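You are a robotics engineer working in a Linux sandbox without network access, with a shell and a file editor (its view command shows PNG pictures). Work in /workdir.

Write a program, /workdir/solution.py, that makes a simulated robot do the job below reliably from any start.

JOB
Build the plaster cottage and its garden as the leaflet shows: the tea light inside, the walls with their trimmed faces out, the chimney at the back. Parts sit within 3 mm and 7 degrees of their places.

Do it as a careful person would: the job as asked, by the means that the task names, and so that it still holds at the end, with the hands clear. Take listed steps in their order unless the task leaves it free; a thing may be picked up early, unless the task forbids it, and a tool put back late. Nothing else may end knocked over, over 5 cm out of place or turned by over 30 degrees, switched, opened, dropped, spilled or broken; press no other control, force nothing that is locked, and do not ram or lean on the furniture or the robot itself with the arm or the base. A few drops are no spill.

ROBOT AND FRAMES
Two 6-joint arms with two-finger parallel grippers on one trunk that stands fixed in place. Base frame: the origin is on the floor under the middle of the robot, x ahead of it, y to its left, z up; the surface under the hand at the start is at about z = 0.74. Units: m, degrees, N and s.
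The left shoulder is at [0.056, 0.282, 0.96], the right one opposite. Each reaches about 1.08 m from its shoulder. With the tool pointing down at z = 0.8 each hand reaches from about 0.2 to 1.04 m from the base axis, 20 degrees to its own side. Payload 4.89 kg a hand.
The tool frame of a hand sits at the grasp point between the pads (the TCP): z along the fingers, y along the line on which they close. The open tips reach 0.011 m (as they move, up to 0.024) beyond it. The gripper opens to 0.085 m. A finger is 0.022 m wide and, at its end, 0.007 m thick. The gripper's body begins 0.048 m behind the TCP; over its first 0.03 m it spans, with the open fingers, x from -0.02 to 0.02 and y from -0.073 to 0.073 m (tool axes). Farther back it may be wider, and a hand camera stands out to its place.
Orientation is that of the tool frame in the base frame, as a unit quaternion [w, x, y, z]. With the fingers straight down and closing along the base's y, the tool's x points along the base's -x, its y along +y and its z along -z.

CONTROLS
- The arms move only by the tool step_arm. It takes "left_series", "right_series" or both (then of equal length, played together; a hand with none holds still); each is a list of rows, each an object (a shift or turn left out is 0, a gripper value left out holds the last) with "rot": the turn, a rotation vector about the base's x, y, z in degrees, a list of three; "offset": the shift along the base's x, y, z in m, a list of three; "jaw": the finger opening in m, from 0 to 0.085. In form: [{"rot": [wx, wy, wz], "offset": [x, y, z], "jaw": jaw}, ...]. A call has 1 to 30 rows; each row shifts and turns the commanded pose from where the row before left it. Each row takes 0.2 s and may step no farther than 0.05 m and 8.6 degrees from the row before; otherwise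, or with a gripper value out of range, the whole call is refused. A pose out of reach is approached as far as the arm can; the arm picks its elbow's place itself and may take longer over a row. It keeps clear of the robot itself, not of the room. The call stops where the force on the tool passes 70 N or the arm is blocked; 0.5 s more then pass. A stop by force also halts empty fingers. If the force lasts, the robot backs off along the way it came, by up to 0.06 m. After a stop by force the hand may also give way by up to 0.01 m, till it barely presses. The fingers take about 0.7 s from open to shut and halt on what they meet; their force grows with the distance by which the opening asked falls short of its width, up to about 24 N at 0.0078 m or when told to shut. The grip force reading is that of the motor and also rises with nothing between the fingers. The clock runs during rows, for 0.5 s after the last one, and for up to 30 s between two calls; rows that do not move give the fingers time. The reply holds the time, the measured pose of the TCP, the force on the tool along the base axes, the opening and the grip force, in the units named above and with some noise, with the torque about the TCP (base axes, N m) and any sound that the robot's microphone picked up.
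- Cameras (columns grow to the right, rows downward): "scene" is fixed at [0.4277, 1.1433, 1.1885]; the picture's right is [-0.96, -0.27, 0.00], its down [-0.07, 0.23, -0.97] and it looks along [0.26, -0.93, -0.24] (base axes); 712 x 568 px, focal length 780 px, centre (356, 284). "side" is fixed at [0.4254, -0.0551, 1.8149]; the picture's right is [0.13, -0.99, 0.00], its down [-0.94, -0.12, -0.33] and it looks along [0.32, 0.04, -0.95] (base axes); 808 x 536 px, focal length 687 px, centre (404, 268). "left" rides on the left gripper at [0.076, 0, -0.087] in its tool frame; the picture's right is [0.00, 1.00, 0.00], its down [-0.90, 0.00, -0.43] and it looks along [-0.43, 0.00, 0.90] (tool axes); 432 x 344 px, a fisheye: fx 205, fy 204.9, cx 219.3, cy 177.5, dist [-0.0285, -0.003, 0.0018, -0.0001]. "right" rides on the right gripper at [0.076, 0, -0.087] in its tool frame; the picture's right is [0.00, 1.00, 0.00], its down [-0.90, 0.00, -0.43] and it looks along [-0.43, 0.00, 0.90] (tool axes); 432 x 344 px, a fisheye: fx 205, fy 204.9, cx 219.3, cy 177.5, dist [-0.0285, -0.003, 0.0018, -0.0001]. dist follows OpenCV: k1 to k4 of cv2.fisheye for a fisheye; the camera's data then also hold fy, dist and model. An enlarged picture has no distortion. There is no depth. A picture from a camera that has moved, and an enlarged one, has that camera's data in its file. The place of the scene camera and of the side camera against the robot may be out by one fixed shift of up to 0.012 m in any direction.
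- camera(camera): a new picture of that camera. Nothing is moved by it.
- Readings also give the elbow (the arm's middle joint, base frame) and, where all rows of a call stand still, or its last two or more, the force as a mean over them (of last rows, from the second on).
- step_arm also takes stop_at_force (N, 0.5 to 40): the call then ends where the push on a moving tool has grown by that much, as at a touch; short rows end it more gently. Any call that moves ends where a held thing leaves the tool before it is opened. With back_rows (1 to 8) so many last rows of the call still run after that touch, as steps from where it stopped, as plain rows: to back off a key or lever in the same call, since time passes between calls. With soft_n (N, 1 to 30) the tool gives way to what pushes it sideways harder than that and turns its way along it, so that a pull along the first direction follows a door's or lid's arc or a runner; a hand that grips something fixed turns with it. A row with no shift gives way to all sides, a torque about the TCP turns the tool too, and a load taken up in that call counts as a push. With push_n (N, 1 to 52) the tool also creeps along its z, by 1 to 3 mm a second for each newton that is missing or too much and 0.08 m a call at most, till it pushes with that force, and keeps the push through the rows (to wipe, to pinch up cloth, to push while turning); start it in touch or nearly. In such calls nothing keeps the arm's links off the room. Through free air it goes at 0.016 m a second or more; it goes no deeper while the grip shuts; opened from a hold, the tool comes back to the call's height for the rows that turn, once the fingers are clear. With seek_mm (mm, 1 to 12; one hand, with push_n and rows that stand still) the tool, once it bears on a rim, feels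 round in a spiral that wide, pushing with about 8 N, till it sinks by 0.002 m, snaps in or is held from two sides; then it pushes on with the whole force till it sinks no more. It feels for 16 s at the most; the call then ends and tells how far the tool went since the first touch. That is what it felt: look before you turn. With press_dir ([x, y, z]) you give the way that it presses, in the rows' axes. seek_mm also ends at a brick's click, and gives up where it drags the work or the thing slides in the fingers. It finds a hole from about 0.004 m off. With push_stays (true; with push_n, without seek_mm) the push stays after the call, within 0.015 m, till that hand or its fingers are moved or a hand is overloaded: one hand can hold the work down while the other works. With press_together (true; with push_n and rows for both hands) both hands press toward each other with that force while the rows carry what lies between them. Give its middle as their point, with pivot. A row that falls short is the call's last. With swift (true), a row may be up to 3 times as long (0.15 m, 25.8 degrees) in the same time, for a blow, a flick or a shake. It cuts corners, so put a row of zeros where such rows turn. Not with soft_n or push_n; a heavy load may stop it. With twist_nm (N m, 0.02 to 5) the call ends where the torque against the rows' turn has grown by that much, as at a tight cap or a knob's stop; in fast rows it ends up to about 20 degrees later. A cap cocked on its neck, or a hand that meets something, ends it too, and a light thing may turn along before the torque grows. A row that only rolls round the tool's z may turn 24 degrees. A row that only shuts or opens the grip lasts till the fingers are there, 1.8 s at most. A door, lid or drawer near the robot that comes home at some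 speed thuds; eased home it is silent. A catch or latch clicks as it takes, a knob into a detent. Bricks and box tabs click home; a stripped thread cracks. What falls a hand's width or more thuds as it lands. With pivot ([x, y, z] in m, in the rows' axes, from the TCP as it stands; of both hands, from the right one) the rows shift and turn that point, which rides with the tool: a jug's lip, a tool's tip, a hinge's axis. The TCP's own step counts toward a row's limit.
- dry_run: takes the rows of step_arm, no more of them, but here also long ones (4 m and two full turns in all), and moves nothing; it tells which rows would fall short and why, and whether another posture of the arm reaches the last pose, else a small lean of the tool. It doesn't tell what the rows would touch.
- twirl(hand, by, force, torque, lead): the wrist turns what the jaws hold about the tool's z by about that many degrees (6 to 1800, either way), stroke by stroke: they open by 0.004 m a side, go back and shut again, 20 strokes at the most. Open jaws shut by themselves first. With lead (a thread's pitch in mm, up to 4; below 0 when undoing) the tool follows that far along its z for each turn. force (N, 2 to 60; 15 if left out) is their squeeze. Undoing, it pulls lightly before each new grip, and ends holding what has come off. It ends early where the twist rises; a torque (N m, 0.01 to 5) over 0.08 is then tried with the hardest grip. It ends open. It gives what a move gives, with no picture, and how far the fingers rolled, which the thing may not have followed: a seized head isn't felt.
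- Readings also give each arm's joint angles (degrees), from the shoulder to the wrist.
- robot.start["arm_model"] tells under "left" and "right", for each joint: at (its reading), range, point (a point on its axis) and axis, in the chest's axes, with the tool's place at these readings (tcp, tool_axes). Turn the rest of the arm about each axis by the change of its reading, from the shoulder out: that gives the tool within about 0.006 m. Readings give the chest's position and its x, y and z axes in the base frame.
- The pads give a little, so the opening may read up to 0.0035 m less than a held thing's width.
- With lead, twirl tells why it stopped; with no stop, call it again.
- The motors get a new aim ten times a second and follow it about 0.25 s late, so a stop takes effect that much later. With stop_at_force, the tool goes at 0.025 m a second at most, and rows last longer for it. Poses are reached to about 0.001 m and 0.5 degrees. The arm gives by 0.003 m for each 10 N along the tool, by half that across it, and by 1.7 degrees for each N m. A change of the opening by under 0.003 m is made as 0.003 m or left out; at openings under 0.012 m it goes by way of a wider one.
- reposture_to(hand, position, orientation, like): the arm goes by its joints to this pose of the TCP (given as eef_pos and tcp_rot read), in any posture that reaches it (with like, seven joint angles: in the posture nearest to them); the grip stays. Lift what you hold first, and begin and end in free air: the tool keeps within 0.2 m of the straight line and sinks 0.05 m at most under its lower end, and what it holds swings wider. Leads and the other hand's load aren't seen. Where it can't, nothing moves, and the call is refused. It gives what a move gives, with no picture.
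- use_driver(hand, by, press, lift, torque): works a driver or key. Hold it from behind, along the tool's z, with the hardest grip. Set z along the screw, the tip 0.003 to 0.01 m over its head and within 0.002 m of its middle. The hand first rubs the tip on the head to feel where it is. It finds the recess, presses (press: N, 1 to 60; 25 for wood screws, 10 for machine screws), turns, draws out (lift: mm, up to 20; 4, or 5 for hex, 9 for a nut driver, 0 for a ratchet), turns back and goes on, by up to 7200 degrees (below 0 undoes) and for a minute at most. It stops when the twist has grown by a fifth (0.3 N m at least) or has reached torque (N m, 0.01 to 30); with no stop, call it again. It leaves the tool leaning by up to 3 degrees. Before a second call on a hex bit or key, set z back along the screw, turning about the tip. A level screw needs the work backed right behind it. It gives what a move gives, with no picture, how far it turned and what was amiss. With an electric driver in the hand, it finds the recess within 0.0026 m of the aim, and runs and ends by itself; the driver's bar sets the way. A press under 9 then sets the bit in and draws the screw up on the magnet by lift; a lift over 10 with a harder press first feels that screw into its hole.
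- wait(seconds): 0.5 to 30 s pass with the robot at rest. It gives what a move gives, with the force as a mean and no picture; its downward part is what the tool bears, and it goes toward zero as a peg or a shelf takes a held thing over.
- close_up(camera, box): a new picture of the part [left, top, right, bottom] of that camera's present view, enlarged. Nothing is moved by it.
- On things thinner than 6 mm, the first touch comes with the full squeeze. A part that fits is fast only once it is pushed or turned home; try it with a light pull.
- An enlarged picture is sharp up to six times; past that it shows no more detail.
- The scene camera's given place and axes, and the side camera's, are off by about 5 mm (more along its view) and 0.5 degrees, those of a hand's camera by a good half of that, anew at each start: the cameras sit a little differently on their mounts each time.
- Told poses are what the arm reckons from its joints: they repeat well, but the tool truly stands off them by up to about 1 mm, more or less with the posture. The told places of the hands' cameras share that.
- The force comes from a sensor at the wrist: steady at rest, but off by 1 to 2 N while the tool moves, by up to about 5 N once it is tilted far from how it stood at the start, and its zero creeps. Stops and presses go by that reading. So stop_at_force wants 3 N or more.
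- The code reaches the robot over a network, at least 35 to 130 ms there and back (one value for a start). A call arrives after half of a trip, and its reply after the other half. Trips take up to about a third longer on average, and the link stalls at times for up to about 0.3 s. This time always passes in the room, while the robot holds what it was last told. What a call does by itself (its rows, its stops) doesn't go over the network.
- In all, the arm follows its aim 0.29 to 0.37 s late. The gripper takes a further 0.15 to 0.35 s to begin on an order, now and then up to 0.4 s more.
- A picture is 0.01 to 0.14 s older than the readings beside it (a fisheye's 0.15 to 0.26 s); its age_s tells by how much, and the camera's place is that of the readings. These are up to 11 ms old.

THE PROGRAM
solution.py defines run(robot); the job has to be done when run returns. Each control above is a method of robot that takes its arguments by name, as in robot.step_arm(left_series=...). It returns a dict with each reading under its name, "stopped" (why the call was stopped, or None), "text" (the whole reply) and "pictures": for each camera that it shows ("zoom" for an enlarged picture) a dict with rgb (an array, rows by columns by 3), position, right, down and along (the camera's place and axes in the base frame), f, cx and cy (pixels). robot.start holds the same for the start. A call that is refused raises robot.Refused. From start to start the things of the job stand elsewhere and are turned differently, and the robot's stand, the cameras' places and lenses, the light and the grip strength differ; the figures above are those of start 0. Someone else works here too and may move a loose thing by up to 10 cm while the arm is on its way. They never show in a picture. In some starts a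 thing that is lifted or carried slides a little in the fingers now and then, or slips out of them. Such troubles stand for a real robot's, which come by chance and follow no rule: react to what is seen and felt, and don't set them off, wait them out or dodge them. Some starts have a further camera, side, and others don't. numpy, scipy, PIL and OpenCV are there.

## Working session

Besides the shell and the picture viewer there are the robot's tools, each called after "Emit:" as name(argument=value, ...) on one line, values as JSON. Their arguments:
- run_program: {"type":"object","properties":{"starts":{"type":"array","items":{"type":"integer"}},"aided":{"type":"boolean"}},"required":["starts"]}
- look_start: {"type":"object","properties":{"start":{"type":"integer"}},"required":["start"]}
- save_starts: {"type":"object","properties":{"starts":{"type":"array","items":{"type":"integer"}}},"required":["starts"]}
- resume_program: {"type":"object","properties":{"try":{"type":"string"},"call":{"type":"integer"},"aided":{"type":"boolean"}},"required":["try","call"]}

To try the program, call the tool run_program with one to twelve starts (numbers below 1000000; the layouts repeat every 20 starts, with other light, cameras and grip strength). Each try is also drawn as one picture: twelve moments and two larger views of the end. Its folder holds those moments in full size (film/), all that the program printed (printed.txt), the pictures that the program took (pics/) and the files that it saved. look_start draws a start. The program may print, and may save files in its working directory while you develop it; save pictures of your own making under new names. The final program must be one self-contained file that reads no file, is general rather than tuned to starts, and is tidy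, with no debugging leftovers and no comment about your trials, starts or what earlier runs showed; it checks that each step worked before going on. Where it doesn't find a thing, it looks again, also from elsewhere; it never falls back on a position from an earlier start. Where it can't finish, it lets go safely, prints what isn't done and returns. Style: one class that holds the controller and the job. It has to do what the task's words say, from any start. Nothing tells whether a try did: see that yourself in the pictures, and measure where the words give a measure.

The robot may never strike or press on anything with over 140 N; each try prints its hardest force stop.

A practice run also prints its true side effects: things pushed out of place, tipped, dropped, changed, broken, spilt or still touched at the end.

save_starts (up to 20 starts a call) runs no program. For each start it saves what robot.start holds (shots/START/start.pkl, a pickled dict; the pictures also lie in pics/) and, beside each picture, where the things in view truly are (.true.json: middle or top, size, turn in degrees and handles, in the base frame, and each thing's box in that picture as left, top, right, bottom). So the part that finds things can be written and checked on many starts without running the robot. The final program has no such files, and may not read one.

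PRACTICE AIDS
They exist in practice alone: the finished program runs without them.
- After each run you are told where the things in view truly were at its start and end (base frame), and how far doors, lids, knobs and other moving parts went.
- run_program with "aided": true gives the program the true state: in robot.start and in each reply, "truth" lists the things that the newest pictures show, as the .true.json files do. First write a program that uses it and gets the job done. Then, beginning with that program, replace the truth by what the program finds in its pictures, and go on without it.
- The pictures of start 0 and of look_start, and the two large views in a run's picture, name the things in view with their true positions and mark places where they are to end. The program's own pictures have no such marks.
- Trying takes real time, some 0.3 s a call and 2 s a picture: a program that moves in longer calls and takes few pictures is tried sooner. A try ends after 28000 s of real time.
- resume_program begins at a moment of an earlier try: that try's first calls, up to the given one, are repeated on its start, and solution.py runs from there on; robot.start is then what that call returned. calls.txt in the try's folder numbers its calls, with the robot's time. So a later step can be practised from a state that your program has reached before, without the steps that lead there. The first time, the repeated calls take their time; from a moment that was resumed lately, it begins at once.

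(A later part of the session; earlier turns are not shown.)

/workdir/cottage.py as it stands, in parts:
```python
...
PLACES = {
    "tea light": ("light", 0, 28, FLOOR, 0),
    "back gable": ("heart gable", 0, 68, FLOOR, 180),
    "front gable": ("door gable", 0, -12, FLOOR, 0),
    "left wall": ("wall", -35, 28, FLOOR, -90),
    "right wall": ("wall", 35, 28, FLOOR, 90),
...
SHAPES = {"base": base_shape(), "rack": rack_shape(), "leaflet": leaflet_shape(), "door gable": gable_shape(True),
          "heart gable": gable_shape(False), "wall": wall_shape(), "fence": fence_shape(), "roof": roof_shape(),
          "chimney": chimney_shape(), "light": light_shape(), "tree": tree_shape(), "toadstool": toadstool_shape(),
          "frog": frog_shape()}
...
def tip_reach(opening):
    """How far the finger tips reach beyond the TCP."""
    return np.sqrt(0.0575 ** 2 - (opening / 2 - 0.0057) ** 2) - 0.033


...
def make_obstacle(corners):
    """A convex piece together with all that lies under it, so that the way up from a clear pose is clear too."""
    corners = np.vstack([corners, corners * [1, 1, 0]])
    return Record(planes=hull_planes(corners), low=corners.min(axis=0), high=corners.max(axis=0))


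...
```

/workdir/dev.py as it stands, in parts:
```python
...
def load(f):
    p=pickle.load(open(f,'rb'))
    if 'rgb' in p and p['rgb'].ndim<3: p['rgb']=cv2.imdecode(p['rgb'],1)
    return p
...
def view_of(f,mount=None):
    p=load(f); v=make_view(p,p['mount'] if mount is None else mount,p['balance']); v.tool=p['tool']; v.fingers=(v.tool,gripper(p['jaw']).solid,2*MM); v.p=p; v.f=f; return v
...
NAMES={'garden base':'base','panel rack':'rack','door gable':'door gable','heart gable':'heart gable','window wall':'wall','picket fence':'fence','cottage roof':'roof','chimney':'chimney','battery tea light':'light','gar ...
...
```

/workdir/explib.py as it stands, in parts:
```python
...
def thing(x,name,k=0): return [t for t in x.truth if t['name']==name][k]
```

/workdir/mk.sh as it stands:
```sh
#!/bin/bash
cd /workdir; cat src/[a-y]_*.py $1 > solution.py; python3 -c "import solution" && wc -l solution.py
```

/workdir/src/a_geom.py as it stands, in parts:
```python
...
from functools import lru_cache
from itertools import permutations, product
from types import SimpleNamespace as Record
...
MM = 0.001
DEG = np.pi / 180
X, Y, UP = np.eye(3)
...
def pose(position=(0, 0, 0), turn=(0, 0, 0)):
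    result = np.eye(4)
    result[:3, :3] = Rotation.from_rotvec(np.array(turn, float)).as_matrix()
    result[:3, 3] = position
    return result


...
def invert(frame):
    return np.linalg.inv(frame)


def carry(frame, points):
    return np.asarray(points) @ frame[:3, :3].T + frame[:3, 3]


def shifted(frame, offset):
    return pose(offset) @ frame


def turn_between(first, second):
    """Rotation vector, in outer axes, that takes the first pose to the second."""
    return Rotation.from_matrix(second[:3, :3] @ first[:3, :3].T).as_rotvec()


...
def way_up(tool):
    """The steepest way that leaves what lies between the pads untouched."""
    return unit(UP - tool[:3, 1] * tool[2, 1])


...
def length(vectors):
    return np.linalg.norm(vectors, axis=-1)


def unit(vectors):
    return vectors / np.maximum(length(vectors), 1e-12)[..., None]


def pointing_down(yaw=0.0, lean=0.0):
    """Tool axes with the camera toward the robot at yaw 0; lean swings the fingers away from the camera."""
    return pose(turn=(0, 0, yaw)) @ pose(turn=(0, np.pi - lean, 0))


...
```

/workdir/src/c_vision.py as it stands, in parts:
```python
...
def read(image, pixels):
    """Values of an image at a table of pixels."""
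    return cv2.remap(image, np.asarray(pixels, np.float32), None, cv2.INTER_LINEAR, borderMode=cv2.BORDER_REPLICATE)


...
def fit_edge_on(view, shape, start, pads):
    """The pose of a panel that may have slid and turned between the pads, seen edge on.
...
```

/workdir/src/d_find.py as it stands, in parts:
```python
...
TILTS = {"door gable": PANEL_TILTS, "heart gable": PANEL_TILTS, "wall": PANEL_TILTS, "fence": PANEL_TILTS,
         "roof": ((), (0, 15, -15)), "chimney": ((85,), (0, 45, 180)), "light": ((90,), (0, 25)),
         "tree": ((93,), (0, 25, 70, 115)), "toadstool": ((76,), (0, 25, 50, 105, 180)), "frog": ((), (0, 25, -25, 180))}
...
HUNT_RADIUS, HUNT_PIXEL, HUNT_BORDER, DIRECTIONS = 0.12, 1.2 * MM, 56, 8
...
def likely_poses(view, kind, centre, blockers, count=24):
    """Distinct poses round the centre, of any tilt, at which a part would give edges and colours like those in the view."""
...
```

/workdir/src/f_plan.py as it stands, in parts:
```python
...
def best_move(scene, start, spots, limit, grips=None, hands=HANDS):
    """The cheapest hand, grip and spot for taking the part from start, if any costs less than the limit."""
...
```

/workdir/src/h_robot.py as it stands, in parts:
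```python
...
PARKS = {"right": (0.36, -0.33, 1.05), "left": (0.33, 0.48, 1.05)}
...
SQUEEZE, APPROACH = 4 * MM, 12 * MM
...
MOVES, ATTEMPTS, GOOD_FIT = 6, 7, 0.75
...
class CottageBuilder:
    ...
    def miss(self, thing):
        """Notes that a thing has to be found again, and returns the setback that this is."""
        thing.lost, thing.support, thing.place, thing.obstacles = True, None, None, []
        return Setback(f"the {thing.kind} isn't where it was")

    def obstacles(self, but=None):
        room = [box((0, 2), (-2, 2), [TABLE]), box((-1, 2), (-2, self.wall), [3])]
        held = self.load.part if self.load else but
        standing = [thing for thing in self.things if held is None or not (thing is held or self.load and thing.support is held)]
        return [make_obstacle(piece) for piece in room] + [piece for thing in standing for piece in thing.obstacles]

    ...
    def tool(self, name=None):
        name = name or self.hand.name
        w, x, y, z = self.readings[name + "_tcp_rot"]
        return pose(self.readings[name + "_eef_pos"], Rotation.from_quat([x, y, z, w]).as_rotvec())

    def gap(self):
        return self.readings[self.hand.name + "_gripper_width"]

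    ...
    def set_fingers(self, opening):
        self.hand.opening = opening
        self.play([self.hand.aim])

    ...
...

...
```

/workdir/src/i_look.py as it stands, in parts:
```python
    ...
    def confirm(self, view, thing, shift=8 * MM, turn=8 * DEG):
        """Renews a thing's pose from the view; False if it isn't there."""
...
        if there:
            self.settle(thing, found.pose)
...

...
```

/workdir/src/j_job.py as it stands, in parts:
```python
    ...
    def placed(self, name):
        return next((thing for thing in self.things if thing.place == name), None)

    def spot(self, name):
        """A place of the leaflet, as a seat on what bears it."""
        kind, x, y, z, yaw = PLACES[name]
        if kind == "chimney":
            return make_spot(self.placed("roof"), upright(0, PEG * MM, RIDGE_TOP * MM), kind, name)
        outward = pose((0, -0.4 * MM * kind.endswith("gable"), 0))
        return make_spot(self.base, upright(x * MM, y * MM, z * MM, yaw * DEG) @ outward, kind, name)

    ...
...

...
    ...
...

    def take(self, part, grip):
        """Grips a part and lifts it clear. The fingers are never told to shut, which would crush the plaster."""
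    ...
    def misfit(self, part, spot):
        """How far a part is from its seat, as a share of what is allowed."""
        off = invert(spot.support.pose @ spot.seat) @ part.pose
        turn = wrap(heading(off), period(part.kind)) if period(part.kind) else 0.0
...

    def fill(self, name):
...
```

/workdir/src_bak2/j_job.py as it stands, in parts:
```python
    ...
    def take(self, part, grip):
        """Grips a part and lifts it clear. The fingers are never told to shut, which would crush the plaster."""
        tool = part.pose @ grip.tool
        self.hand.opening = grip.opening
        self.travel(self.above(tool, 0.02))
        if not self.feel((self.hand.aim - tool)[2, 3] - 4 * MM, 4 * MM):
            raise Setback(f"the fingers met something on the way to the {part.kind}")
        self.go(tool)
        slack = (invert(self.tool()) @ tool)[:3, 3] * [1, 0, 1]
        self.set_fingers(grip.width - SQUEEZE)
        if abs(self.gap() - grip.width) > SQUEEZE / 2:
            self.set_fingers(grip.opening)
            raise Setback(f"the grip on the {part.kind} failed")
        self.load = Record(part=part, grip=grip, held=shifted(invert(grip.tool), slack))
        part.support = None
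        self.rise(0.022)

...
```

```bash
        return within_reach(self.hand.name, shifted(tool, best), LEAST_SPARE)

    def rise(self):
        """Lifts the hand, and its load, clear of all that is near."""
        lifted = shifted(self.hand.aim, way_up(self.hand.aim) * 0.014)
        stops = [within_reach(self.hand.name, lifted, LEAST_SPARE)]
        if self.load and not np.allclose(self.berth(lifted), stops[0]):
            stops.append(self.berth(lifted))
        self.go(*stops, self.above(stops[-1], 0.008), step=0.014)

    def travel(self, goal):
        """Moves to a pose in free air, over the top of everything unless it is close by."""
        name, start, skin, obstacles = self.hand.name, self.hand.aim, self.cargo(), self.obstacles()
        levels = (0, TRAVEL_LEVEL, 0.18, 0.24, 0.3)[int(length((goal - start)[:2, 3]) > 0.08):]
        wanted = min(0.02, room_for(name, [start, goal], skin, obstacles) - 2 * MM)
        for inward, level in product((0, 0.12), levels):
            first, last = self.aloft(start, level), self.aloft(goal, level)
            drawn = [shifted(tool, unit(-tool[:3, 3] * [1, 1, 0]) * inward) for tool in (first, last) if inward]
            stops = [start, first, *drawn, last, goal]
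            stops = [start] + [stop for before, stop in zip(stops, stops[1:]) if not np.allclose(before, stop)]
            tools = np.array([start] + [tool for pair in zip(stops, stops[1:]) for tool in between(name, *pair, 0.015)])
            if posture(name, tools).spare.min() > LEAST_SPARE / 2 and room_for(name, tools, skin, obstacles) >= wanted:
                return self.go(*stops[1:] or [goal])
        raise Setback("no clear way for the hand")

    def park(self):
        self.hand.opening = WIDEST
        self.travel(shifted(pointing_down(), PARKS[self.hand.name]))

    def use(self, name):
        """Makes this the working hand, with the other one out of its way."""
        if self.hand is None:
            self.hand = self.hands[HANDS[1 - HANDS.index(name)]]
        if self.hand.name != name:
            self.park()
            self.hand = self.hands[name]
E
sed -i 's/ \* (thing is self.base and tilt_of(frame) < STANDING)/ * (thing is self.base)/' src/h_robot.py
cat > src/i_look.py <<'E'

    # ------------------------------------------------------------ looking

    def picture(self, points=None):
        """A new view; enlarged to frame the points, if any are given."""
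        name, lens = self.hand.name, self.hand.lens
        if points is None:
            picture = self.robot.camera(camera=name)["pictures"][name]
        else:
            lens.camera = self.tool() @ self.hand.seat @ self.hand.mount
            pixels = np.clip(project(lens, points), 0, lens.size)
            low, high = pixels.min(axis=0), pixels.max(axis=0)
            half = np.clip((high - low).max() / 2, 36, 140)
            middle = np.clip((low + high) / 2, half, lens.size - half)
            frame = np.rint(np.r_[middle - half, middle + half]).astype(int).tolist()
            picture = self.robot.close_up(camera=name, box=frame)["pictures"]["zoom"]
        view = make_view(picture, self.hand.mount, self.hand.balance)
        view.tool = view.told @ invert(self.hand.seat)
        view.fingers = (view.tool, gripper(self.gap()).solid, 2 * MM)
        if self.load:
            self.settle(self.load.part, view.tool @ self.load.held)
        return view

    @staticmethod
    def bearing(name, point):
        out = point - SHOULDERS[name]
        return np.arctan2(out[1], out[0])

    def station(self, name, target, yaws, tilts, distances):
        """The easiest pose from which a hand's camera is aimed at the target, or None; yaws count from the arm's bearing."""
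        choices = product(self.bearing(name, target) + np.radians(yaws), np.radians(tilts), distances)
        tools = np.array([aimed_at(target, *choice) for choice in choices])
        costs = strain(name, tools)
        skin, obstacles = self.cargo() if self.load else gripper(WIDEST).skin, self.obstacles()
        for k in np.argsort(costs, kind="stable")[:np.isfinite(costs).sum()]:
            if room_for(name, tools[k], skin, obstacles) > 0.02:
                return tools[k]
        return None

    def visit(self, target, tilts, distances):
        """Aims the camera at the target, with the other hand if this one can't; False if neither can."""
        for name in sorted(HANDS, key=lambda name: name != self.hand.name)[:1 if self.load else 2]:
            tool = self.station(name, target, (0, 25, -25, 50, -50, 80, -80), tilts, distances)
            if tool is not None:
                self.use(name)
                if not self.load:
                    self.hand.opening = WIDEST
                self.travel(tool)
                return True
        return False

    def tour(self, target, points, stations):
        """Views of the points from those of the stations (yaws, tilts, distance) that the working hand can take."""
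        views = []
        for yaws, tilts, distance in stations:
            tool = self.station(self.hand.name, target, yaws, tilts, (distance, distance + 0.04))
            if tool is not None:
                self.travel(tool)
                views.append(self.picture(points))
        return views

    def calibrate(self, thing):
        """Finds how the working hand's camera truly sits, from several views of a thing; returns the last view."""
        target = carry(thing.pose, UP * PLATE * MM)
        square = wrap(heading(thing.pose) + np.pi / 2 - self.bearing(self.hand.name, target), np.pi) / DEG
        views = self.tour(target, carry(thing.pose, np.vstack([thing.shape.corners * 1.1, (0, 0, 0.1)])),
                          [((-80, -60), (16, 28), 0.24), ((0,), (16, 28), 0.38), ((80, 60), (16, 28), 0.24),
                           ((square, square / 2), (36, 44), 0.29)])
        mount, frame, count = calibrate(views, thing.shape, thing.pose, self.hand.mount, TABLE, self.blockers(thing))
        if count < 3:
            raise self.miss(thing)
        self.hand.mount, self.hand.calibrated = mount, True
        self.settle(thing, upright(*frame[:2, 3], TABLE, heading(frame)))
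        views[-1].camera = views[-1].told @ mount
        return views[-1]

    def unexplained(self, view, point, thing):
        """Whether a patch of colour at this point may be the thing, given the others that are known."""
        others = [other for other in self.things if other is not thing and not other.lost and other.support is not thing]
        foot = np.array([[*point[:2], TABLE + 5 * MM]])
        return (0.4 < point[0] < 1.3 and self.wall < point[1] < 0.42
                and clearance(foot, [piece for other in others for piece in other.obstacles], 0.02) > 8 * MM
                and unhidden(view, point[None], [(other.pose, other.shape.solid, 0) for other in others])[0])

    def sighting(self, view, thing):
        """The best sign in the view of a lost thing that stands on the table, or None."""
        results = search(view, thing.kind, TABLE, self.blockers(), lambda point: self.unexplained(view, point, thing))
        for found in results:
            found.merit *= min(1.0, found.whole / (0.5 if thing.kind in FURNISHINGS else 0.95)) ** 2
            if thing is self.rack and thing.pose is not None and length(turn_between(thing.pose, found.pose)) > np.pi / 2:
                found.pose = found.pose @ upright(0, 0, 0, np.pi)
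        return max(results, key=lambda found: found.merit, default=None)

    def look_for(self, things):
        """Searches the table tile by tile, from where the things were last seen, till none of them is lost."""
        last_seen = [tuple(thing.pose[:2, 3]) for thing in things if thing.lost and thing.pose is not None]
        doubtful = []
        for x, y in last_seen + sorted(TILES, key=lambda tile: length(np.subtract(tile, last_seen[0])) if last_seen else 0):
            lost = [thing for thing in things if thing.lost]
            if not lost:
                break
            y = max(y, self.wall + 0.13)
            if not self.load:
                self.use("left" if y > 0.1 else "right")
            if not self.visit(np.array([x, y, TABLE]), (8, 16, 24, 32, 40, 48), (0.45,)):
                continue
            views = {}
            for thing in lost:
                wide = thing.kind in FURNISHINGS
                if wide not in views:
                    views[wide] = self.picture(None if wide else post(oval(x, y, TILE_RADIUS), [TABLE + 0.02]))
                found = self.sighting(views[wide], thing)
                if found and found.merit > SURE:
                    self.settle(thing, found.pose)
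                elif found and found.merit > LIKELY:
                    doubtful.append((found, thing, views[wide]))
        for found, thing, view in sorted(doubtful, key=lambda entry: -entry[0].merit):
            if thing.lost and self.unexplained(view, carry(found.pose, thing.shape.middle), thing):
                self.settle(thing, found.pose)

    def locate(self, part, x, y):
        """Looks round a point from three sides for a lost part, however it may lie; False if it isn't there."""
        centre = np.array([x, max(y, self.wall + 0.1), TABLE])
        if not self.load:
            self.use("left" if y > 0.05 else "right")
        if not self.visit(centre, (8, 16, 24, 32, 40), (0.4,)):
            return False
        views = [self.picture(post(oval(*centre[:2], HUNT_RADIUS + part.shape.radius), [TABLE + 0.02]))]
        frames = likely_poses(views[0], part.kind, centre, self.blockers()) + [part.pose] * (part.pose is not None)
        views += self.tour(centre, post(oval(*centre[:2], HUNT_RADIUS + part.shape.radius / 2), [TABLE + 0.02]),
                           [((-80, -60, -40), (28, 36, 44), 0.3), ((80, 60, 40), (28, 36, 44), 0.3)])
        found = hunt(views, part.kind, frames, self.blockers())
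        if found.merit > LIKELY:
            self.settle(part, squared_up(part.kind, found.pose, TABLE))
        return not part.lost

    def find_wall(self):
        if self.visit(np.array([*TILES[0], TABLE]), (8, 16), (0.45,)):
            end = table_end(self.picture(), TABLE)
            if end is not None:
                self.wall = min(self.wall, end - 0.02)

    def survey(self):
        """Finds whatever is lost or not yet known, and calibrates each hand's camera once."""
        right, left = (self.hands[name] for name in HANDS)
        if not right.calibrated:
            self.use("right")
            self.find_wall()
        self.look_for([self.base, self.rack] + [self.leaflet] * (not right.calibrated))
        if self.base.lost or self.rack.lost:
            raise Setback("the base or the rack can't be found")
        if not left.calibrated and not any(thing.support is self.rack for thing in self.things):
            for _, x, y in RACK_SLOTS:
                self.add("door gable", self.rack.pose @ upright(x * MM, y * MM, FLOOR * MM), self.rack)
        if not right.calibrated:
            self.use("right")
            self.calibrate(self.base)
        self.look_for([thing for thing in self.things if thing.pose is None and thing is not self.leaflet])
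        if not left.calibrated:
            self.use("left")
            view = self.calibrate(self.rack)
            self.things = [thing for thing in self.things if thing.support is not self.rack]
            frame, panels = rack_contents(view, self.rack.pose, self.blockers())
            self.settle(self.rack, frame)
            for kind, found in panels:
                self.add(kind, found.pose, self.rack)
        for part in self.things:
            if part.lost and part is not self.leaflet:
                x, y = part.pose[:2, 3] if part.pose is not None else (0.75, -0.3)
                grid = sorted(box(np.arange(0.6, 1.05, 0.2), np.arange(-0.65, 0.4, 0.2), [0])[:, :2], key=lambda point: length(point - (x, y)))
                if not any(self.locate(part, *point) for point in [(x, y), *grid]):
                    raise Setback(f"the {part.kind} can't be found")

    def confirm(self, view, thing, shift=8 * MM, turn=8 * DEG):
        """Renews a thing's pose from the view; False if it isn't there."""
        found = judge(view, thing.kind, thing.pose, shift, turn, self.blockers(thing))
        there = found.merit > LIKELY and length(found.change[:2]) < 1.6 * shift
        if there:
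            self.settle(thing, found.pose)
        return there

    def inspect(self, part):
        """Renews a part's pose from close by, and that of the base or rack that it stands on."""
        lost = part
        for tilts in ((16, 26, 36, 46), (4, 30, 42)):
            middle = carry(part.pose, part.shape.middle)
            if not self.visit(middle, tilts, np.array([0.16, 0.2, 0.25]) + part.shape.radius):
                break
            reach = part.shape.radius + (0.05 if part.support else 0.015)
            view = self.picture(middle + box(*[(-reach * 0.7, reach * 0.7)] * 3))
            lost = part.support if part.support and not self.confirm(view, part.support, 8 * MM, 3 * DEG) else part
            if lost is part and self.confirm(view, part, *((2.5 * MM, 4 * DEG) if part.support else ())):
                return
        raise self.miss(lost)
E
cat > src/j_job.py <<'E'

    # ------------------------------------------------------------ where parts can go

    def placed(self, name):
        return next((thing for thing in self.things if thing.place == name), None)

    def spot(self, name):
        """A place of the leaflet, as a seat on what bears it."""
        kind, x, y, z, yaw = PLACES[name]
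        if kind == "chimney":
            return make_spot(self.placed("roof"), upright(0, PEG * MM, RIDGE_TOP * MM), kind, name)
        outward = pose((0, -0.4 * MM * kind.endswith("gable"), 0))
        return make_spot(self.base, upright(x * MM, y * MM, z * MM, yaw * DEG) @ outward, kind, name)

    def free_slots(self, part):
        """The spots of the rack that would take a panel."""
        slots = [(x * MM, y * MM, FLOOR * MM) for size, x, y in RACK_SLOTS if part.kind.endswith(size)]
        others = np.array([thing.pose[:3, 3] for thing in self.things if thing is not part and not thing.lost])
        return [make_spot(self.rack, upright(*slot, yaw), "slot") for slot in slots
                if length(others - carry(self.rack.pose, slot)).min() > 0.02 for yaw in (0, np.pi)]

    def rests(self, part, tilts=(0,)):
        """Spots of free table where a part can be set down at these tilts."""
        obstacles, radius = self.obstacles(part)[1:], part.shape.radius
        grid = box(np.arange(self.table.front + radius + 0.01, 0.96, 0.025), np.arange(-0.55, 0.25, 0.025), [TABLE + 5 * MM])
        rooms = np.array([clearance(point[None], obstacles, radius + 0.06) - radius for point in grid])
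        chosen = []
        for k in np.argsort(length(grid[:, :2] - (0.68, -0.15)) - 5 * rooms):
            if rooms[k] > 0.01 and len(chosen) < 6 and all(length(grid[k] - point) > 0.1 for point in chosen):
                chosen.append(grid[k])
        return [make_spot(self.table, upright(x, y, 0, yaw) @ tipped(part.kind, tilt), "table") for x, y, _ in chosen
                for tilt in tilts for yaw in np.arange(0, (2 * np.pi if tilt else period(part.kind)) or DEG, 30 * DEG)]

    def scene(self, part):
        return Record(kind=part.kind, obstacles=self.obstacles(part), hand=self.hand.name, known={})

    def plan(self, parts, spot):
        """The easiest of the parts to bring to the spot, and its next move; a fallen one is first stood up."""
        options = []
        for part in parts:
            if tilt_of(part.pose) < STANDING:
                goals, rests = [spot], self.free_slots(part) or self.rests(part)
            else:
                goals, rests = self.rests(part), self.rests(part, TILTS[part.kind][0])
            move = goals and first_move(self.scene(part), part.pose, goals, rests)
            if move:
                options.append((part, move))
        if not options:
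            raise Setback(f"no {parts[0].kind} can be reached")
        return min(options, key=lambda option: option[1].cost)

    # ------------------------------------------------------------ moving one part

    def holds(self, grip):
        return abs(self.gap() - grip.width) < SQUEEZE / 2

    def take(self, part, grip):
        """Grips a part and lifts it clear. The fingers are never told to shut, which would crush the plaster."""
        tool = part.pose @ grip.tool
        self.hand.opening = grip.opening
        self.travel(self.above(tool, 0.02))
        view = self.picture(carry(part.pose, part.shape.corners * 1.5))
        found = judge(view, part.kind, part.pose, 3 * MM, 3 * DEG, self.blockers(part))
        if found.count and found.share < 0.4:
            raise self.miss(part)
        if not self.feel((tool - self.hand.aim)[:3, 3] + way_up(tool) * 4 * MM, 4 * MM):
            raise self.miss(part)
        self.go(tool)
        slack = (invert(self.tool()) @ tool)[:3, 3] * [1, 0, 1]
        self.set_fingers(grip.width - SQUEEZE)
        if not self.holds(grip):
            self.set_fingers(grip.opening)
            raise self.miss(part)
        part.support = part.place = None
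        held = shifted(invert(grip.tool), slack)
        self.load = Record(part=part, grip=grip, gripped=held, held=held, shown=held)
        self.load.shown = self.in_hand(self.picture(carry(part.pose, part.shape.corners * 1.3)))
        self.rise()

    def in_hand(self, view):
        """The part's pose in the tool's axes as the view shows it; as first shown where the view can't tell."""
        load, shape = self.load, self.load.part.shape
        if load.grip.width < 0.012:
            found = fit_edge_on(view, shape, view.tool @ load.shown, view.tool @ pose((0, 0, tip_reach(load.grip.width) - 8 * MM)))
        else:
            found = fit([view], shape, view.tool @ load.shown, [0, 0, 9 * MM, 0, 0, 0])
        return invert(view.tool) @ found.pose if found.share > 0.5 else load.shown

    def sight(self, move, shift):
        """Renews, from one picture, how far the part has slid between the pads and where its seat is."""
        load, support = self.load, move.spot.support
        goal = support.pose @ move.seat
        view = self.picture(np.vstack([carry(self.tool() @ load.held, load.part.shape.corners * 1.2),
                                       post(oval(*goal[:2, 3], load.part.shape.radius + 0.04), [goal[2, 3]])]))
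        if not self.holds(load.grip):
            raise Setback(f"the {load.part.kind} slipped")
        load.held = self.in_hand(view) @ invert(load.shown) @ load.gripped
        self.settle(load.part, view.tool @ load.held)
        if support is not self.table and not self.confirm(view, support, shift, shift / 0.15):
            raise self.miss(support)

    def seek(self, width):
        """Feels round for the hole in a spiral, with a light push."""
        self.readings = self.robot.step_arm(**{self.hand.name + "_series": [{"jaw": self.hand.opening}] * 3},
                                            push_n=7, seek_mm=width, press_dir=[0, 0, -1])
        self.hand.aim = self.tool()

    def put(self, move):
        """Carries the held part to its seat, feels it home and lets go."""
        spot, part = move.spot, self.load.part
        narrows = BETWEEN_GABLES if part.kind == "wall" and spot.place else spot.entry

        def over(height, nudge=0.0):
            tool = shifted(spot.support.pose @ move.seat, UP * height) @ invert(self.load.held)
            return shifted(tool, unit(np.cross(tool[:3, 1], UP)) * nudge)

        def short():
            return (self.tool() - over(0))[2, 3]

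        self.travel(self.above(self.aloft(over(narrows)), 0))
        self.sight(move, 8 * MM)
        hover = self.berth(over(narrows + APPROACH))
        self.go(self.above(hover, 0.02), hover, step=0.03)
        for nudge in NUDGES:
            self.sight(move, 3 * MM)
            before = spot.support.pose
            self.line_up(over(narrows + APPROACH, nudge * MM), self.load.held[:3, 3])
            self.feel(-UP * (narrows + APPROACH + 6 * MM), 1.4 * MM)
            first = short()
            if spot.seek and 3.5 * MM < first < spot.entry + APPROACH:
                self.seek(spot.seek)
            if short() < spot.home or first - short() > spot.entry - 3 * MM > 0:
                break
            narrows = spot.entry if short() < spot.entry + APPROACH else narrows
            self.go(shifted(self.hand.aim, UP * (narrows + APPROACH - short())), step=0.006)
        else:
            raise Setback(f"the {part.kind} doesn't go into its place")
        if spot.support.place:
            self.sight(move, 5 * MM)
            self.go(shifted(self.hand.aim, (before - spot.support.pose)[:3, 3]), step=MM)
            self.settle(spot.support, before)
        self.let_go(spot.support.pose @ move.seat, None if spot.support is self.table else spot.support)

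    def let_go(self, frame, support=None):
        load, self.load = self.load, None
        self.set_fingers(load.grip.opening)
        load.part.support = support
        self.settle(load.part, frame)
        self.rise()

    def recover(self):
        """Frees the hand after a setback: a dropped part is noted as lost, a held one is set down on the table."""
        self.readings = self.robot.wait(seconds=1)
        self.hand.aim = self.tool()
        if self.load and self.gap() < self.hand.opening + SQUEEZE / 4:
            self.miss(self.load.part)
            self.load = None
        self.rise()
        if self.load:
            self.survey()
            part, rests = self.load.part, self.rests(self.load.part, (0, *TILTS[self.load.part.kind][0]))
            self.load.grip = grip = Record(**{**vars(self.load.grip), "width": self.gap()})
            start = shifted(pointing_down(), PARKS[self.hand.name]) @ invert(grip.tool)
            move = rests and best_move(self.scene(part), start, rests, np.inf, [grip], [self.hand.name])
            if not move:
                raise Setback(f"there is no room to set the {part.kind} down")
            self.put(move)

    # ------------------------------------------------------------ the whole job

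    def misfit(self, part, spot):
        """How far a part is from its seat, as a share of what is allowed."""
        off = invert(spot.support.pose @ spot.seat) @ part.pose
        turn = wrap(heading(off), period(part.kind)) if period(part.kind) else 0.0
        return max(length(off[:3, 3]) / (3 * MM), np.hypot(turn, tilt_of(off)) / (7 * DEG))

    def fill(self, name):
        """Moves a part, by as many steps as it takes, till it is seen to sit in one place of the leaflet."""
        spot = self.spot(name)
        parts = [part for part in self.things if part.kind == PLACES[name][0] and part.place in (None, name)]
        for _ in range(MOVES):
            part = min(parts, key=lambda part: self.misfit(part, spot))
            if self.misfit(part, spot) < GOOD_FIT:
                part.support = spot.support
                self.inspect(part)
                if self.misfit(part, spot) < GOOD_FIT:
                    part.place = name
                    return
            in_the_way = [part] * int(self.misfit(part, spot) * 3 * MM < part.shape.radius)
            part, move = self.plan(in_the_way or parts, spot)
            self.use(move.hand)
            before = part.pose
            self.inspect(part)
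            if length((part.pose - before)[:3, 3]) < 5 * MM and length(turn_between(before, part.pose)) < 4 * DEG:
                self.use(move.hand)
                self.take(part, move.grip)
                self.put(move)
        raise Setback("it doesn't come to its place")

    def persist(self, name):
        """Fills a place, starting afresh after each setback; False if that doesn't help."""
        for attempt in range(ATTEMPTS):
            try:
                if attempt:
                    self.recover()
                self.survey()
                self.fill(name)
                return True
            except (Setback, self.robot.Refused) as setback:
                print(f"{name}: {setback}")
        return False

    def withdraw(self):
        """Lowers anything still held till it bears, lets go and parks the hand."""
        try:
            self.readings = self.robot.wait(seconds=0.5)
            self.hand.aim = self.tool()
            if self.load:
                self.feel(UP * (TABLE - carry(self.tool(), self.cargo())[:, 2].min()), 3 * MM)
                self.let_go(self.tool() @ self.load.held)
            self.rise()
            self.park()
        except (Setback, self.robot.Refused) as setback:
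            print(f"parking: {setback}")

    def build(self):
        """Fills the places in the leaflet's order, then checks once more those that the roof doesn't hide."""
        names = list(PLACES)
        all(self.persist(name) for name in names + names[names.index("roof"):])
        self.withdraw()
        missing = [name for name in names if not self.placed(name)]
        print("Not done: " + ", ".join(missing) if missing else "The cottage and its garden are built.")


def run(robot):
    CottageBuilder(robot).build()
E
./mk.sh
```

```text
1735 solution.py
```

```bash
cd /workdir && cat > ed.py <<'E'
def sub(f,a,b,n=1):
    f='src/'+f; s=open(f).read(); assert s.count(a)>=1,(f,a); open(f,'w').write(s.replace(a,b) if n==0 else s.replace(a,b,n))
def cut(f,a,b,new):
    f='src/'+f; s=open(f).read(); i=s.index(a); j=s.index(b,i) if b else len(s); open(f,'w').write(s[:i]+new+s[j:])
E
python3 - <<'E'
from ed import *
f='h_robot.py'
cut(f,'        held = self.load.part if self.load else but','        return [make_obstacle(piece) for piece in room]','''        standing = [thing for thing in self.things if thing is not but]
        if self.load:
            standing = [thing for thing in standing if thing is not self.load.part and thing.support is not self.load.part]
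''')
f='i_look.py'
sub(f,'''        frames = likely_poses(''','''        for thing in (self.base, self.rack):
            if length(thing.pose[:3, 3] - centre) < HUNT_RADIUS and not self.confirm(views[0], thing):
                raise self.miss(thing)
        frames = likely_poses(''')
f='j_job.py'
cut(f,'    def holds(self, grip):','    def take(','''    def holds(self):
        """Whether something keeps the fingers from the opening asked."""
        return self.gap() > self.hand.opening + SQUEEZE / 3

''')
sub(f,'''        if not self.holds(grip):
''','''        if abs(self.gap() - grip.width) > SQUEEZE / 2:
''')
sub(f,'if not self.holds(load.grip):','if not self.holds():')
sub(f,'''        load, shape = self.load, self.load.part.shape
        if load.grip.width < 0.012:
            found = fit_edge_on(view, shape, view.tool @ load.shown, view.tool @ pose((0, 0, tip_reach(load.grip.width) - 8 * MM)))
''','''        load, shape = self.load, self.load.part.shape
        if load.grip.width < 0.012:
            pads = view.tool @ pose((0, 0, tip_reach(load.grip.width) - 8 * MM))
            pads[:3, 0], pads[:3, 2] = np.cross(way_up(pads), pads[:3, 1]), -way_up(pads)
            found = fit_edge_on(view, shape, view.tool @ load.shown, pads)
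''')
cut(f,'        if self.load and self.gap() < self.hand.opening','        self.rise()\n        if self.load:','''        if self.load and not self.holds():
            self.set_fingers(max(self.hand.opening - SQUEEZE, SQUEEZE))
            if not self.holds():
                self.miss(self.load.part)
                self.load = None
''')
cut(f,'            part, rests = self.load.part','            if not move:','''            part, grip = self.load.part, self.load.grip
            rests = self.rests(part, (0, *TILTS[part.kind][0]))
            start = shifted(pointing_down(), PARKS[self.hand.name]) @ invert(grip.tool)
            move = rests and best_move(self.scene(part), start, rests, np.inf, [grip], [self.hand.name])
''')
sub(f,'''        for _ in range(MOVES):
            part = min(''','''        for part in parts:
            part.place = None
        for _ in range(MOVES):
            part = min(''')
sub(f,'''            in_the_way = [part] * int(self.misfit(part, spot) * 3 * MM < part.shape.radius)
            part, move = self.plan(in_the_way or parts, spot)
''','''            in_the_way = length((spot.support.pose @ spot.seat - part.pose)[:3, 3]) < part.shape.radius
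            part, move = self.plan([part] if in_the_way else parts, spot)
''')
sub(f,'''                self.fill(name)
                return True''','''                for earlier in takewhile(lambda other: other != name, PLACES):
                    if not self.placed(earlier):
                        self.fill(earlier)
                self.fill(name)
                return True''')
sub('a_geom.py','import permutations, product','import permutations, product, takewhile')
E
./mk.sh; cat > t22.py <<'E'
# in-hand estimator with reference picture, on old logs
import sys,re
from dev import *
def est(v,kind,shown):
    w={'fence':.008}.get(kind,.010)
    pads=v.tool@pose((0,0,tip_reach(w)-8*MM)); pads[:3,0],pads[:3,2]=np.cross(way_up(pads),pads[:3,1]),-way_up(pads)
    f=fit_edge_on(v,SHAPES[kind],v.tool@shown,pads)
    return (invert(v.tool)@f.pose if f.share>.5 else shown),f.share
for s in range(1,9):
    fs=sorted(glob.glob(f'runs/018_start{s}/v*.pkl')); prev=None; 
    for f in fs:
        p=pickle.load(open(f,'rb')); h=p['held']
        if not h or h[0] not in('wall','fence','door gable','heart gable'): prev=None; continue
        v=view_of(f); kind,held=h; sh=SHAPES[kind]
        c=carry(v.tool@held,sh.middle); t=min([t for t in p['truth'] if NAMES.get(t['name'])==kind],key=lambda t:length(c-t['centre']))
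        e=(np.array(t['centre'])-c)*1000; ax=unit(np.cross(v.tool[:3,1],UP))
        if prev is None:
            shown,share=est(v,kind,held); prev=1; d=(v.tool@shown-v.tool@held)[:3,3]*1000
            print(f'\n{s} {kind[:6]:6s} ref {share:.1f} [{d@ax:.1f} {d[2]:.1f}]',end=''); n=0; continue
        n+=1
        if n>2: continue
        now,share=est(v,kind,shown); seen=now@invert(shown)@held; P=v.tool@held; Q=v.tool@seen
        dc=(carry(Q,sh.middle)-c)*1000; df=(Q-P)[:3,3]*1000
        print(f" | {share:.1f} c[{dc@ax:.1f} {dc[2]:.1f}] f{df@ax:.1f} t{turn_between(P,Q)@v.tool[:3,1]/DEG:.1f} true[{e@ax:.1f} {e[2]:.1f} {t['tilt']}]",end='')
E
python3 t22.py | head -44
```

```text
1749 solution.py

1 heart  ref 1.0 [-0.1 1.2] | 0.7 c[-1.4 -0.1] f-2.6 t1.4 true[-0.7 0.6 1] | 1.0 c[-0.3 -0.1] f-0.5 t0.3 true[-1.0 0.7 1]
1 door g ref 1.0 [2.1 2.0] | 1.0 c[-1.6 -0.7] f-3.3 t2.0 true[-1.6 0.3 0] | 1.0 c[-1.3 -0.9] f-3.2 t2.3 true[-2.1 1.2 0]
1 wall   ref 1.0 [1.9 1.3] | 1.0 c[-0.3 0.4] f-0.5 t0.2 true[1.4 0.9 0] | 1.0 c[-0.3 0.3] f-0.4 t0.2 true[1.5 -0.1 1]
1 wall   ref 1.0 [-0.3 0.6] | 1.0 c[-1.3 1.0] f-1.4 t0.2 true[-2.3 -0.5 1] | 1.0 c[-1.3 0.8] f-1.5 t0.4 true[-2.0 -0.5 0]
2 heart  ref 1.0 [1.2 1.5] | 1.0 c[-0.0 -0.1] f-0.3 t0.3 true[0.4 0.4 0] | 1.0 c[-0.1 -0.0] f-0.3 t0.2 true[-0.2 0.6 0]
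2 door g ref 1.0 [1.6 1.3] | 1.0 c[-0.1 0.1] f-0.0 t-0.0 true[3.0 0.3 0] | 1.0 c[0.0 0.1] f0.1 t-0.1 true[3.1 0.2 0]
2 wall   ref 1.0 [-0.0 2.0] | 1.0 c[0.3 -0.3] f0.3 t-0.2 true[0.9 0.8 0] | 1.0 c[0.3 -0.3] f0.3 t0.1 true[0.6 0.4 0]
2 wall   ref 1.0 [2.2 -0.5] | 0.9 c[-2.4 5.3] f-4.7 t4.6 true[0.4 0.5 1] | 0.9 c[-2.3 2.1] f-3.1 t1.6 true[0.2 0.3 4]
2 fence  ref 0.9 [0.6 1.3] | 1.0 c[-0.0 -0.0] f-0.1 t0.1 true[2.6 0.4 0] | 1.0 c[-0.0 0.2] f-0.0 t-0.0 true[1.6 0.7 0]
2 fence  ref 1.0 [-0.3 2.3] | 0.8 c[0.7 -1.1] f0.4 t1.1 true[2.5 0.0 1] | 1.0 c[0.8 -1.0] f0.6 t0.7 true[1.8 0.0 1]
3 heart  ref 0.9 [5.2 -11.6] | 1.0 c[-4.7 -3.6] f-5.8 t1.4 true[0.7 0.3 0] | 1.0 c[-3.5 -7.9] f-5.3 t2.2 true[0.6 0.3 0]
3 door g ref 1.0 [4.5 -9.7] | 0.7 c[-0.1 -1.4] f-0.1 t-0.0 true[0.4 1.0 0] | 1.0 c[1.8 4.4] f-2.0 t4.5 true[-0.3 0.9 0]
3 wall   ref 1.0 [2.7 -0.1] | 1.0 c[-2.4 2.4] f-3.1 t1.5 true[0.1 0.0 0] | 1.0 c[0.6 -0.6] f0.8 t-0.4 true[-0.4 0.1 0]
3 wall   ref 1.0 [-0.6 1.8] | 1.0 c[-0.5 0.4] f-0.6 t0.3 true[-1.4 0.2 0] | 1.0 c[-0.5 0.5] f-0.7 t0.3 true[-1.2 0.4 0]
3 fence  ref 1.0 [0.1 1.4] | 1.0 c[-0.2 0.3] f-0.3 t0.2 true[0.7 0.8 0] | 1.0 c[-0.2 0.3] f-0.2 t0.0 true[0.4 0.3 0]
3 fence  ref 0.8 [-0.5 1.5] | 1.0 c[-0.2 0.2] f-0.2 t0.0 true[0.2 0.7 0] | 1.0 c[-0.5 0.4] f-0.5 t0.1 true[0.2 0.1 0]
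4 heart  ref 0.7 [0.4 2.1] | 1.0 c[-0.3 0.2] f-0.4 t0.1 true[0.7 0.7 0] | 1.0 c[-0.4 0.4] f-0.3 t-0.0 true[-0.2 0.5 0]
4 door g ref 1.0 [-0.2 1.7] | 0.7 c[-0.3 -0.1] f-0.5 t0.2 true[-0.7 1.2 0] | 1.0 c[-0.3 0.2] f-0.1 t-0.2 true[-0.3 0.6 1]
4 wall   ref 1.0 [-0.5 2.9] | 1.0 c[-0.6 0.4] f-0.8 t0.4 true[-0.2 0.0 1] | 1.0 c[-0.7 0.6] f-0.9 t0.3 true[-0.3 0.9 0]
4 wall   ref 1.0 [-1.8 3.7] | 1.0 c[1.5 -1.4] f2.0 t-1.0 true[-0.1 0.2 0] | 1.0 c[1.6 -1.5] f2.1 t-1.0 true[0.0 0.5 0]
4 wall   ref 1.0 [-0.7 2.8] | 1.0 c[0.0 -1.8] f1.2 t-2.3 true[0.6 -2.0 3] | 1.0 c[-0.1 -1.8] f1.1 t-2.3 true[-0.5 -2.3 0]
5 heart  ref 1.0 [1.9 2.2] | 1.0 c[-0.0 -0.7] f-0.4 t0.4 true[1.4 -0.1 0] | 1.0 c[-0.0 -0.6] f-0.3 t0.4 true[1.2 0.7 0]
5 door g ref 0.9 [4.2 1.1] | 1.0 c[-2.2 0.8] f-3.1 t1.1 true[1.7 0.4 0] | 1.0 c[-2.1 -0.0] f-3.3 t1.5 true[2.3 0.7 0]
5 wall   ref 1.0 [1.1 0.7] | 1.0 c[-1.6 1.3] f-2.2 t1.2 true[-0.3 -0.1 0] | 1.0 c[-1.6 1.5] f-2.2 t1.2 true[-0.4 0.6 0]
5 wall   ref 1.0 [-0.7 1.7] | 1.0 c[-0.3 -1.2] f0.7 t-1.9 true[-0.1 -2.0 3] | 1.0 c[-0.2 -1.1] f0.8 t-2.1 true[-0.2 -1.2 0]
5 fence  ref 0.9 [0.5 1.0] | 1.0 c[-0.1 0.2] f-0.2 t0.1 true[1.4 0.7 0] | 1.0 c[0.1 -0.1] f0.1 t-0.1 true[1.1 0.8 0]
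5 fence  ref 1.0 [-2.3 3.8] | 0.9 c[2.2 -1.9] f2.7 t-1.7 true[1.6 0.7 0] | 0.9 c[1.0 -0.9] f1.2 t-0.8 true[2.2 0.5 1]
6 heart  ref 1.0 [0.8 0.4] | 1.0 c[-0.2 -0.1] f-0.4 t0.3 true[1.2 0.9 0] | 1.0 c[-0.1 0.0] f-0.1 t0.1 true[0.6 0.3 0]
6 door g ref 1.0 [-0.7 0.6] | 1.0 c[0.1 -0.5] f-0.2 t0.3 true[-0.4 0.8 0] | 1.0 c[0.1 -0.6] f-0.0 t0.2 true[-0.5 0.4 0]
6 wall   ref 1.0 [-3.0 2.2] | 1.0 c[1.2 -1.0] f1.6 t-0.9 true[-0.6 -0.0 0] | 0.7 c[1.3 -1.1] f1.5 t-0.5 true[-0.3 -0.7 0]
6 wall   ref 1.0 [-0.4 1.5] | 1.0 c[0.4 -0.5] f0.4 t-0.1 true[1.2 0.2 1] | 1.0 c[0.1 -3.1] f-0.7 t1.7 true[0.4 -2.0 2]
6 fence  ref 0.9 [-2.0 2.2] | 1.0 c[0.9 -0.8] f1.0 t-0.5 true[0.7 0.2 0] | 1.0 c[0.9 -0.7] f1.0 t-0.5 true[0.6 0.4 0]
6 fence  ref 0.9 [-0.7 0.3] | 0.9 c[-0.2 0.2] f-0.4 t0.3 true[-0.3 0.2 0] | 1.0 c[-0.0 -0.0] f-0.1 t0.2 true[-0.1 -0.1 1]
7 heart  ref 1.0 [0.3 -0.8] | 0.7 c[-0.4 0.0] f-0.7 t0.4 true[-0.3 0.3 0] | 1.0 c[0.1 -0.3] f-0.4 t0.6 true[-0.6 0.5 0]
7 door g ref 1.0 [0.1 -0.9] | 1.0 c[-0.1 -0.1] f-0.2 t0.2 true[-0.4 0.5 1] | 1.0 c[-0.1 -0.0] f-0.2 t0.1 true[-0.5 0.8 0]
7 wall   ref 1.0 [-0.0 -0.5] | 1.0 c[-0.2 0.1] f-0.3 t0.2 true[0.9 0.5 0] | 1.0 c[-0.3 0.4] f-0.4 t0.2 true[0.7 0.3 0]
7 wall   ref 1.0 [0.1 -7.1] | 1.0 c[3.3 -3.7] f2.8 t0.9 true[0.4 0.1 0] | 0.7 c[0.9 0.5] f1.5 t-1.2 true[-0.1 0.1 1]
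7 fence  ref 1.0 [0.7 -0.9] | 0.9 c[-0.4 0.3] f-0.5 t0.4 true[0.0 0.4 0] | 0.9 c[-0.3 0.3] f-0.5 t0.4 true[0.8 0.4 0]
7 fence  ref 0.9 [0.5 -0.6] | 1.0 c[-0.2 0.2] f-0.2 t0.2 true[0.3 1.0 0] | 0.9 c[-0.1 0.0] f-0.2 t0.2 true[1.0 0.6 0]
8 heart  ref 1.0 [-3.3 -5.3] | 1.0 c[0.3 1.3] f0.8 t-0.6 true[1.1 -0.4 1] | 1.0 c[-1.1 -6.0] f-3.5 t2.9 true[0.6 -0.5 0]
8 door g ref 1.0 [0.2 0.1] | 1.0 c[-0.0 -0.2] f-0.4 t0.4 true[-0.2 -0.0 0] | 1.0 c[-0.1 -0.2] f-0.3 t0.2 true[0.5 -0.1 0]
8 wall   ref 1.0 [-0.2 0.6] | 1.0 c[0.1 0.0] f0.1 t0.1 true[1.2 0.4 0] | 1.0 c[0.1 0.0] f0.1 t0.1 true[0.5 -0.2 0]
8 wall   ref 1.0 [2.5 1.3] | 0.9 c[-1.3 1.5] f-2.3 t2.1 true[0.8 -0.1 0] | 0.7 c[-1.4 1.4] f-1.6 t0.5 true[0.7 1.0 1]
```

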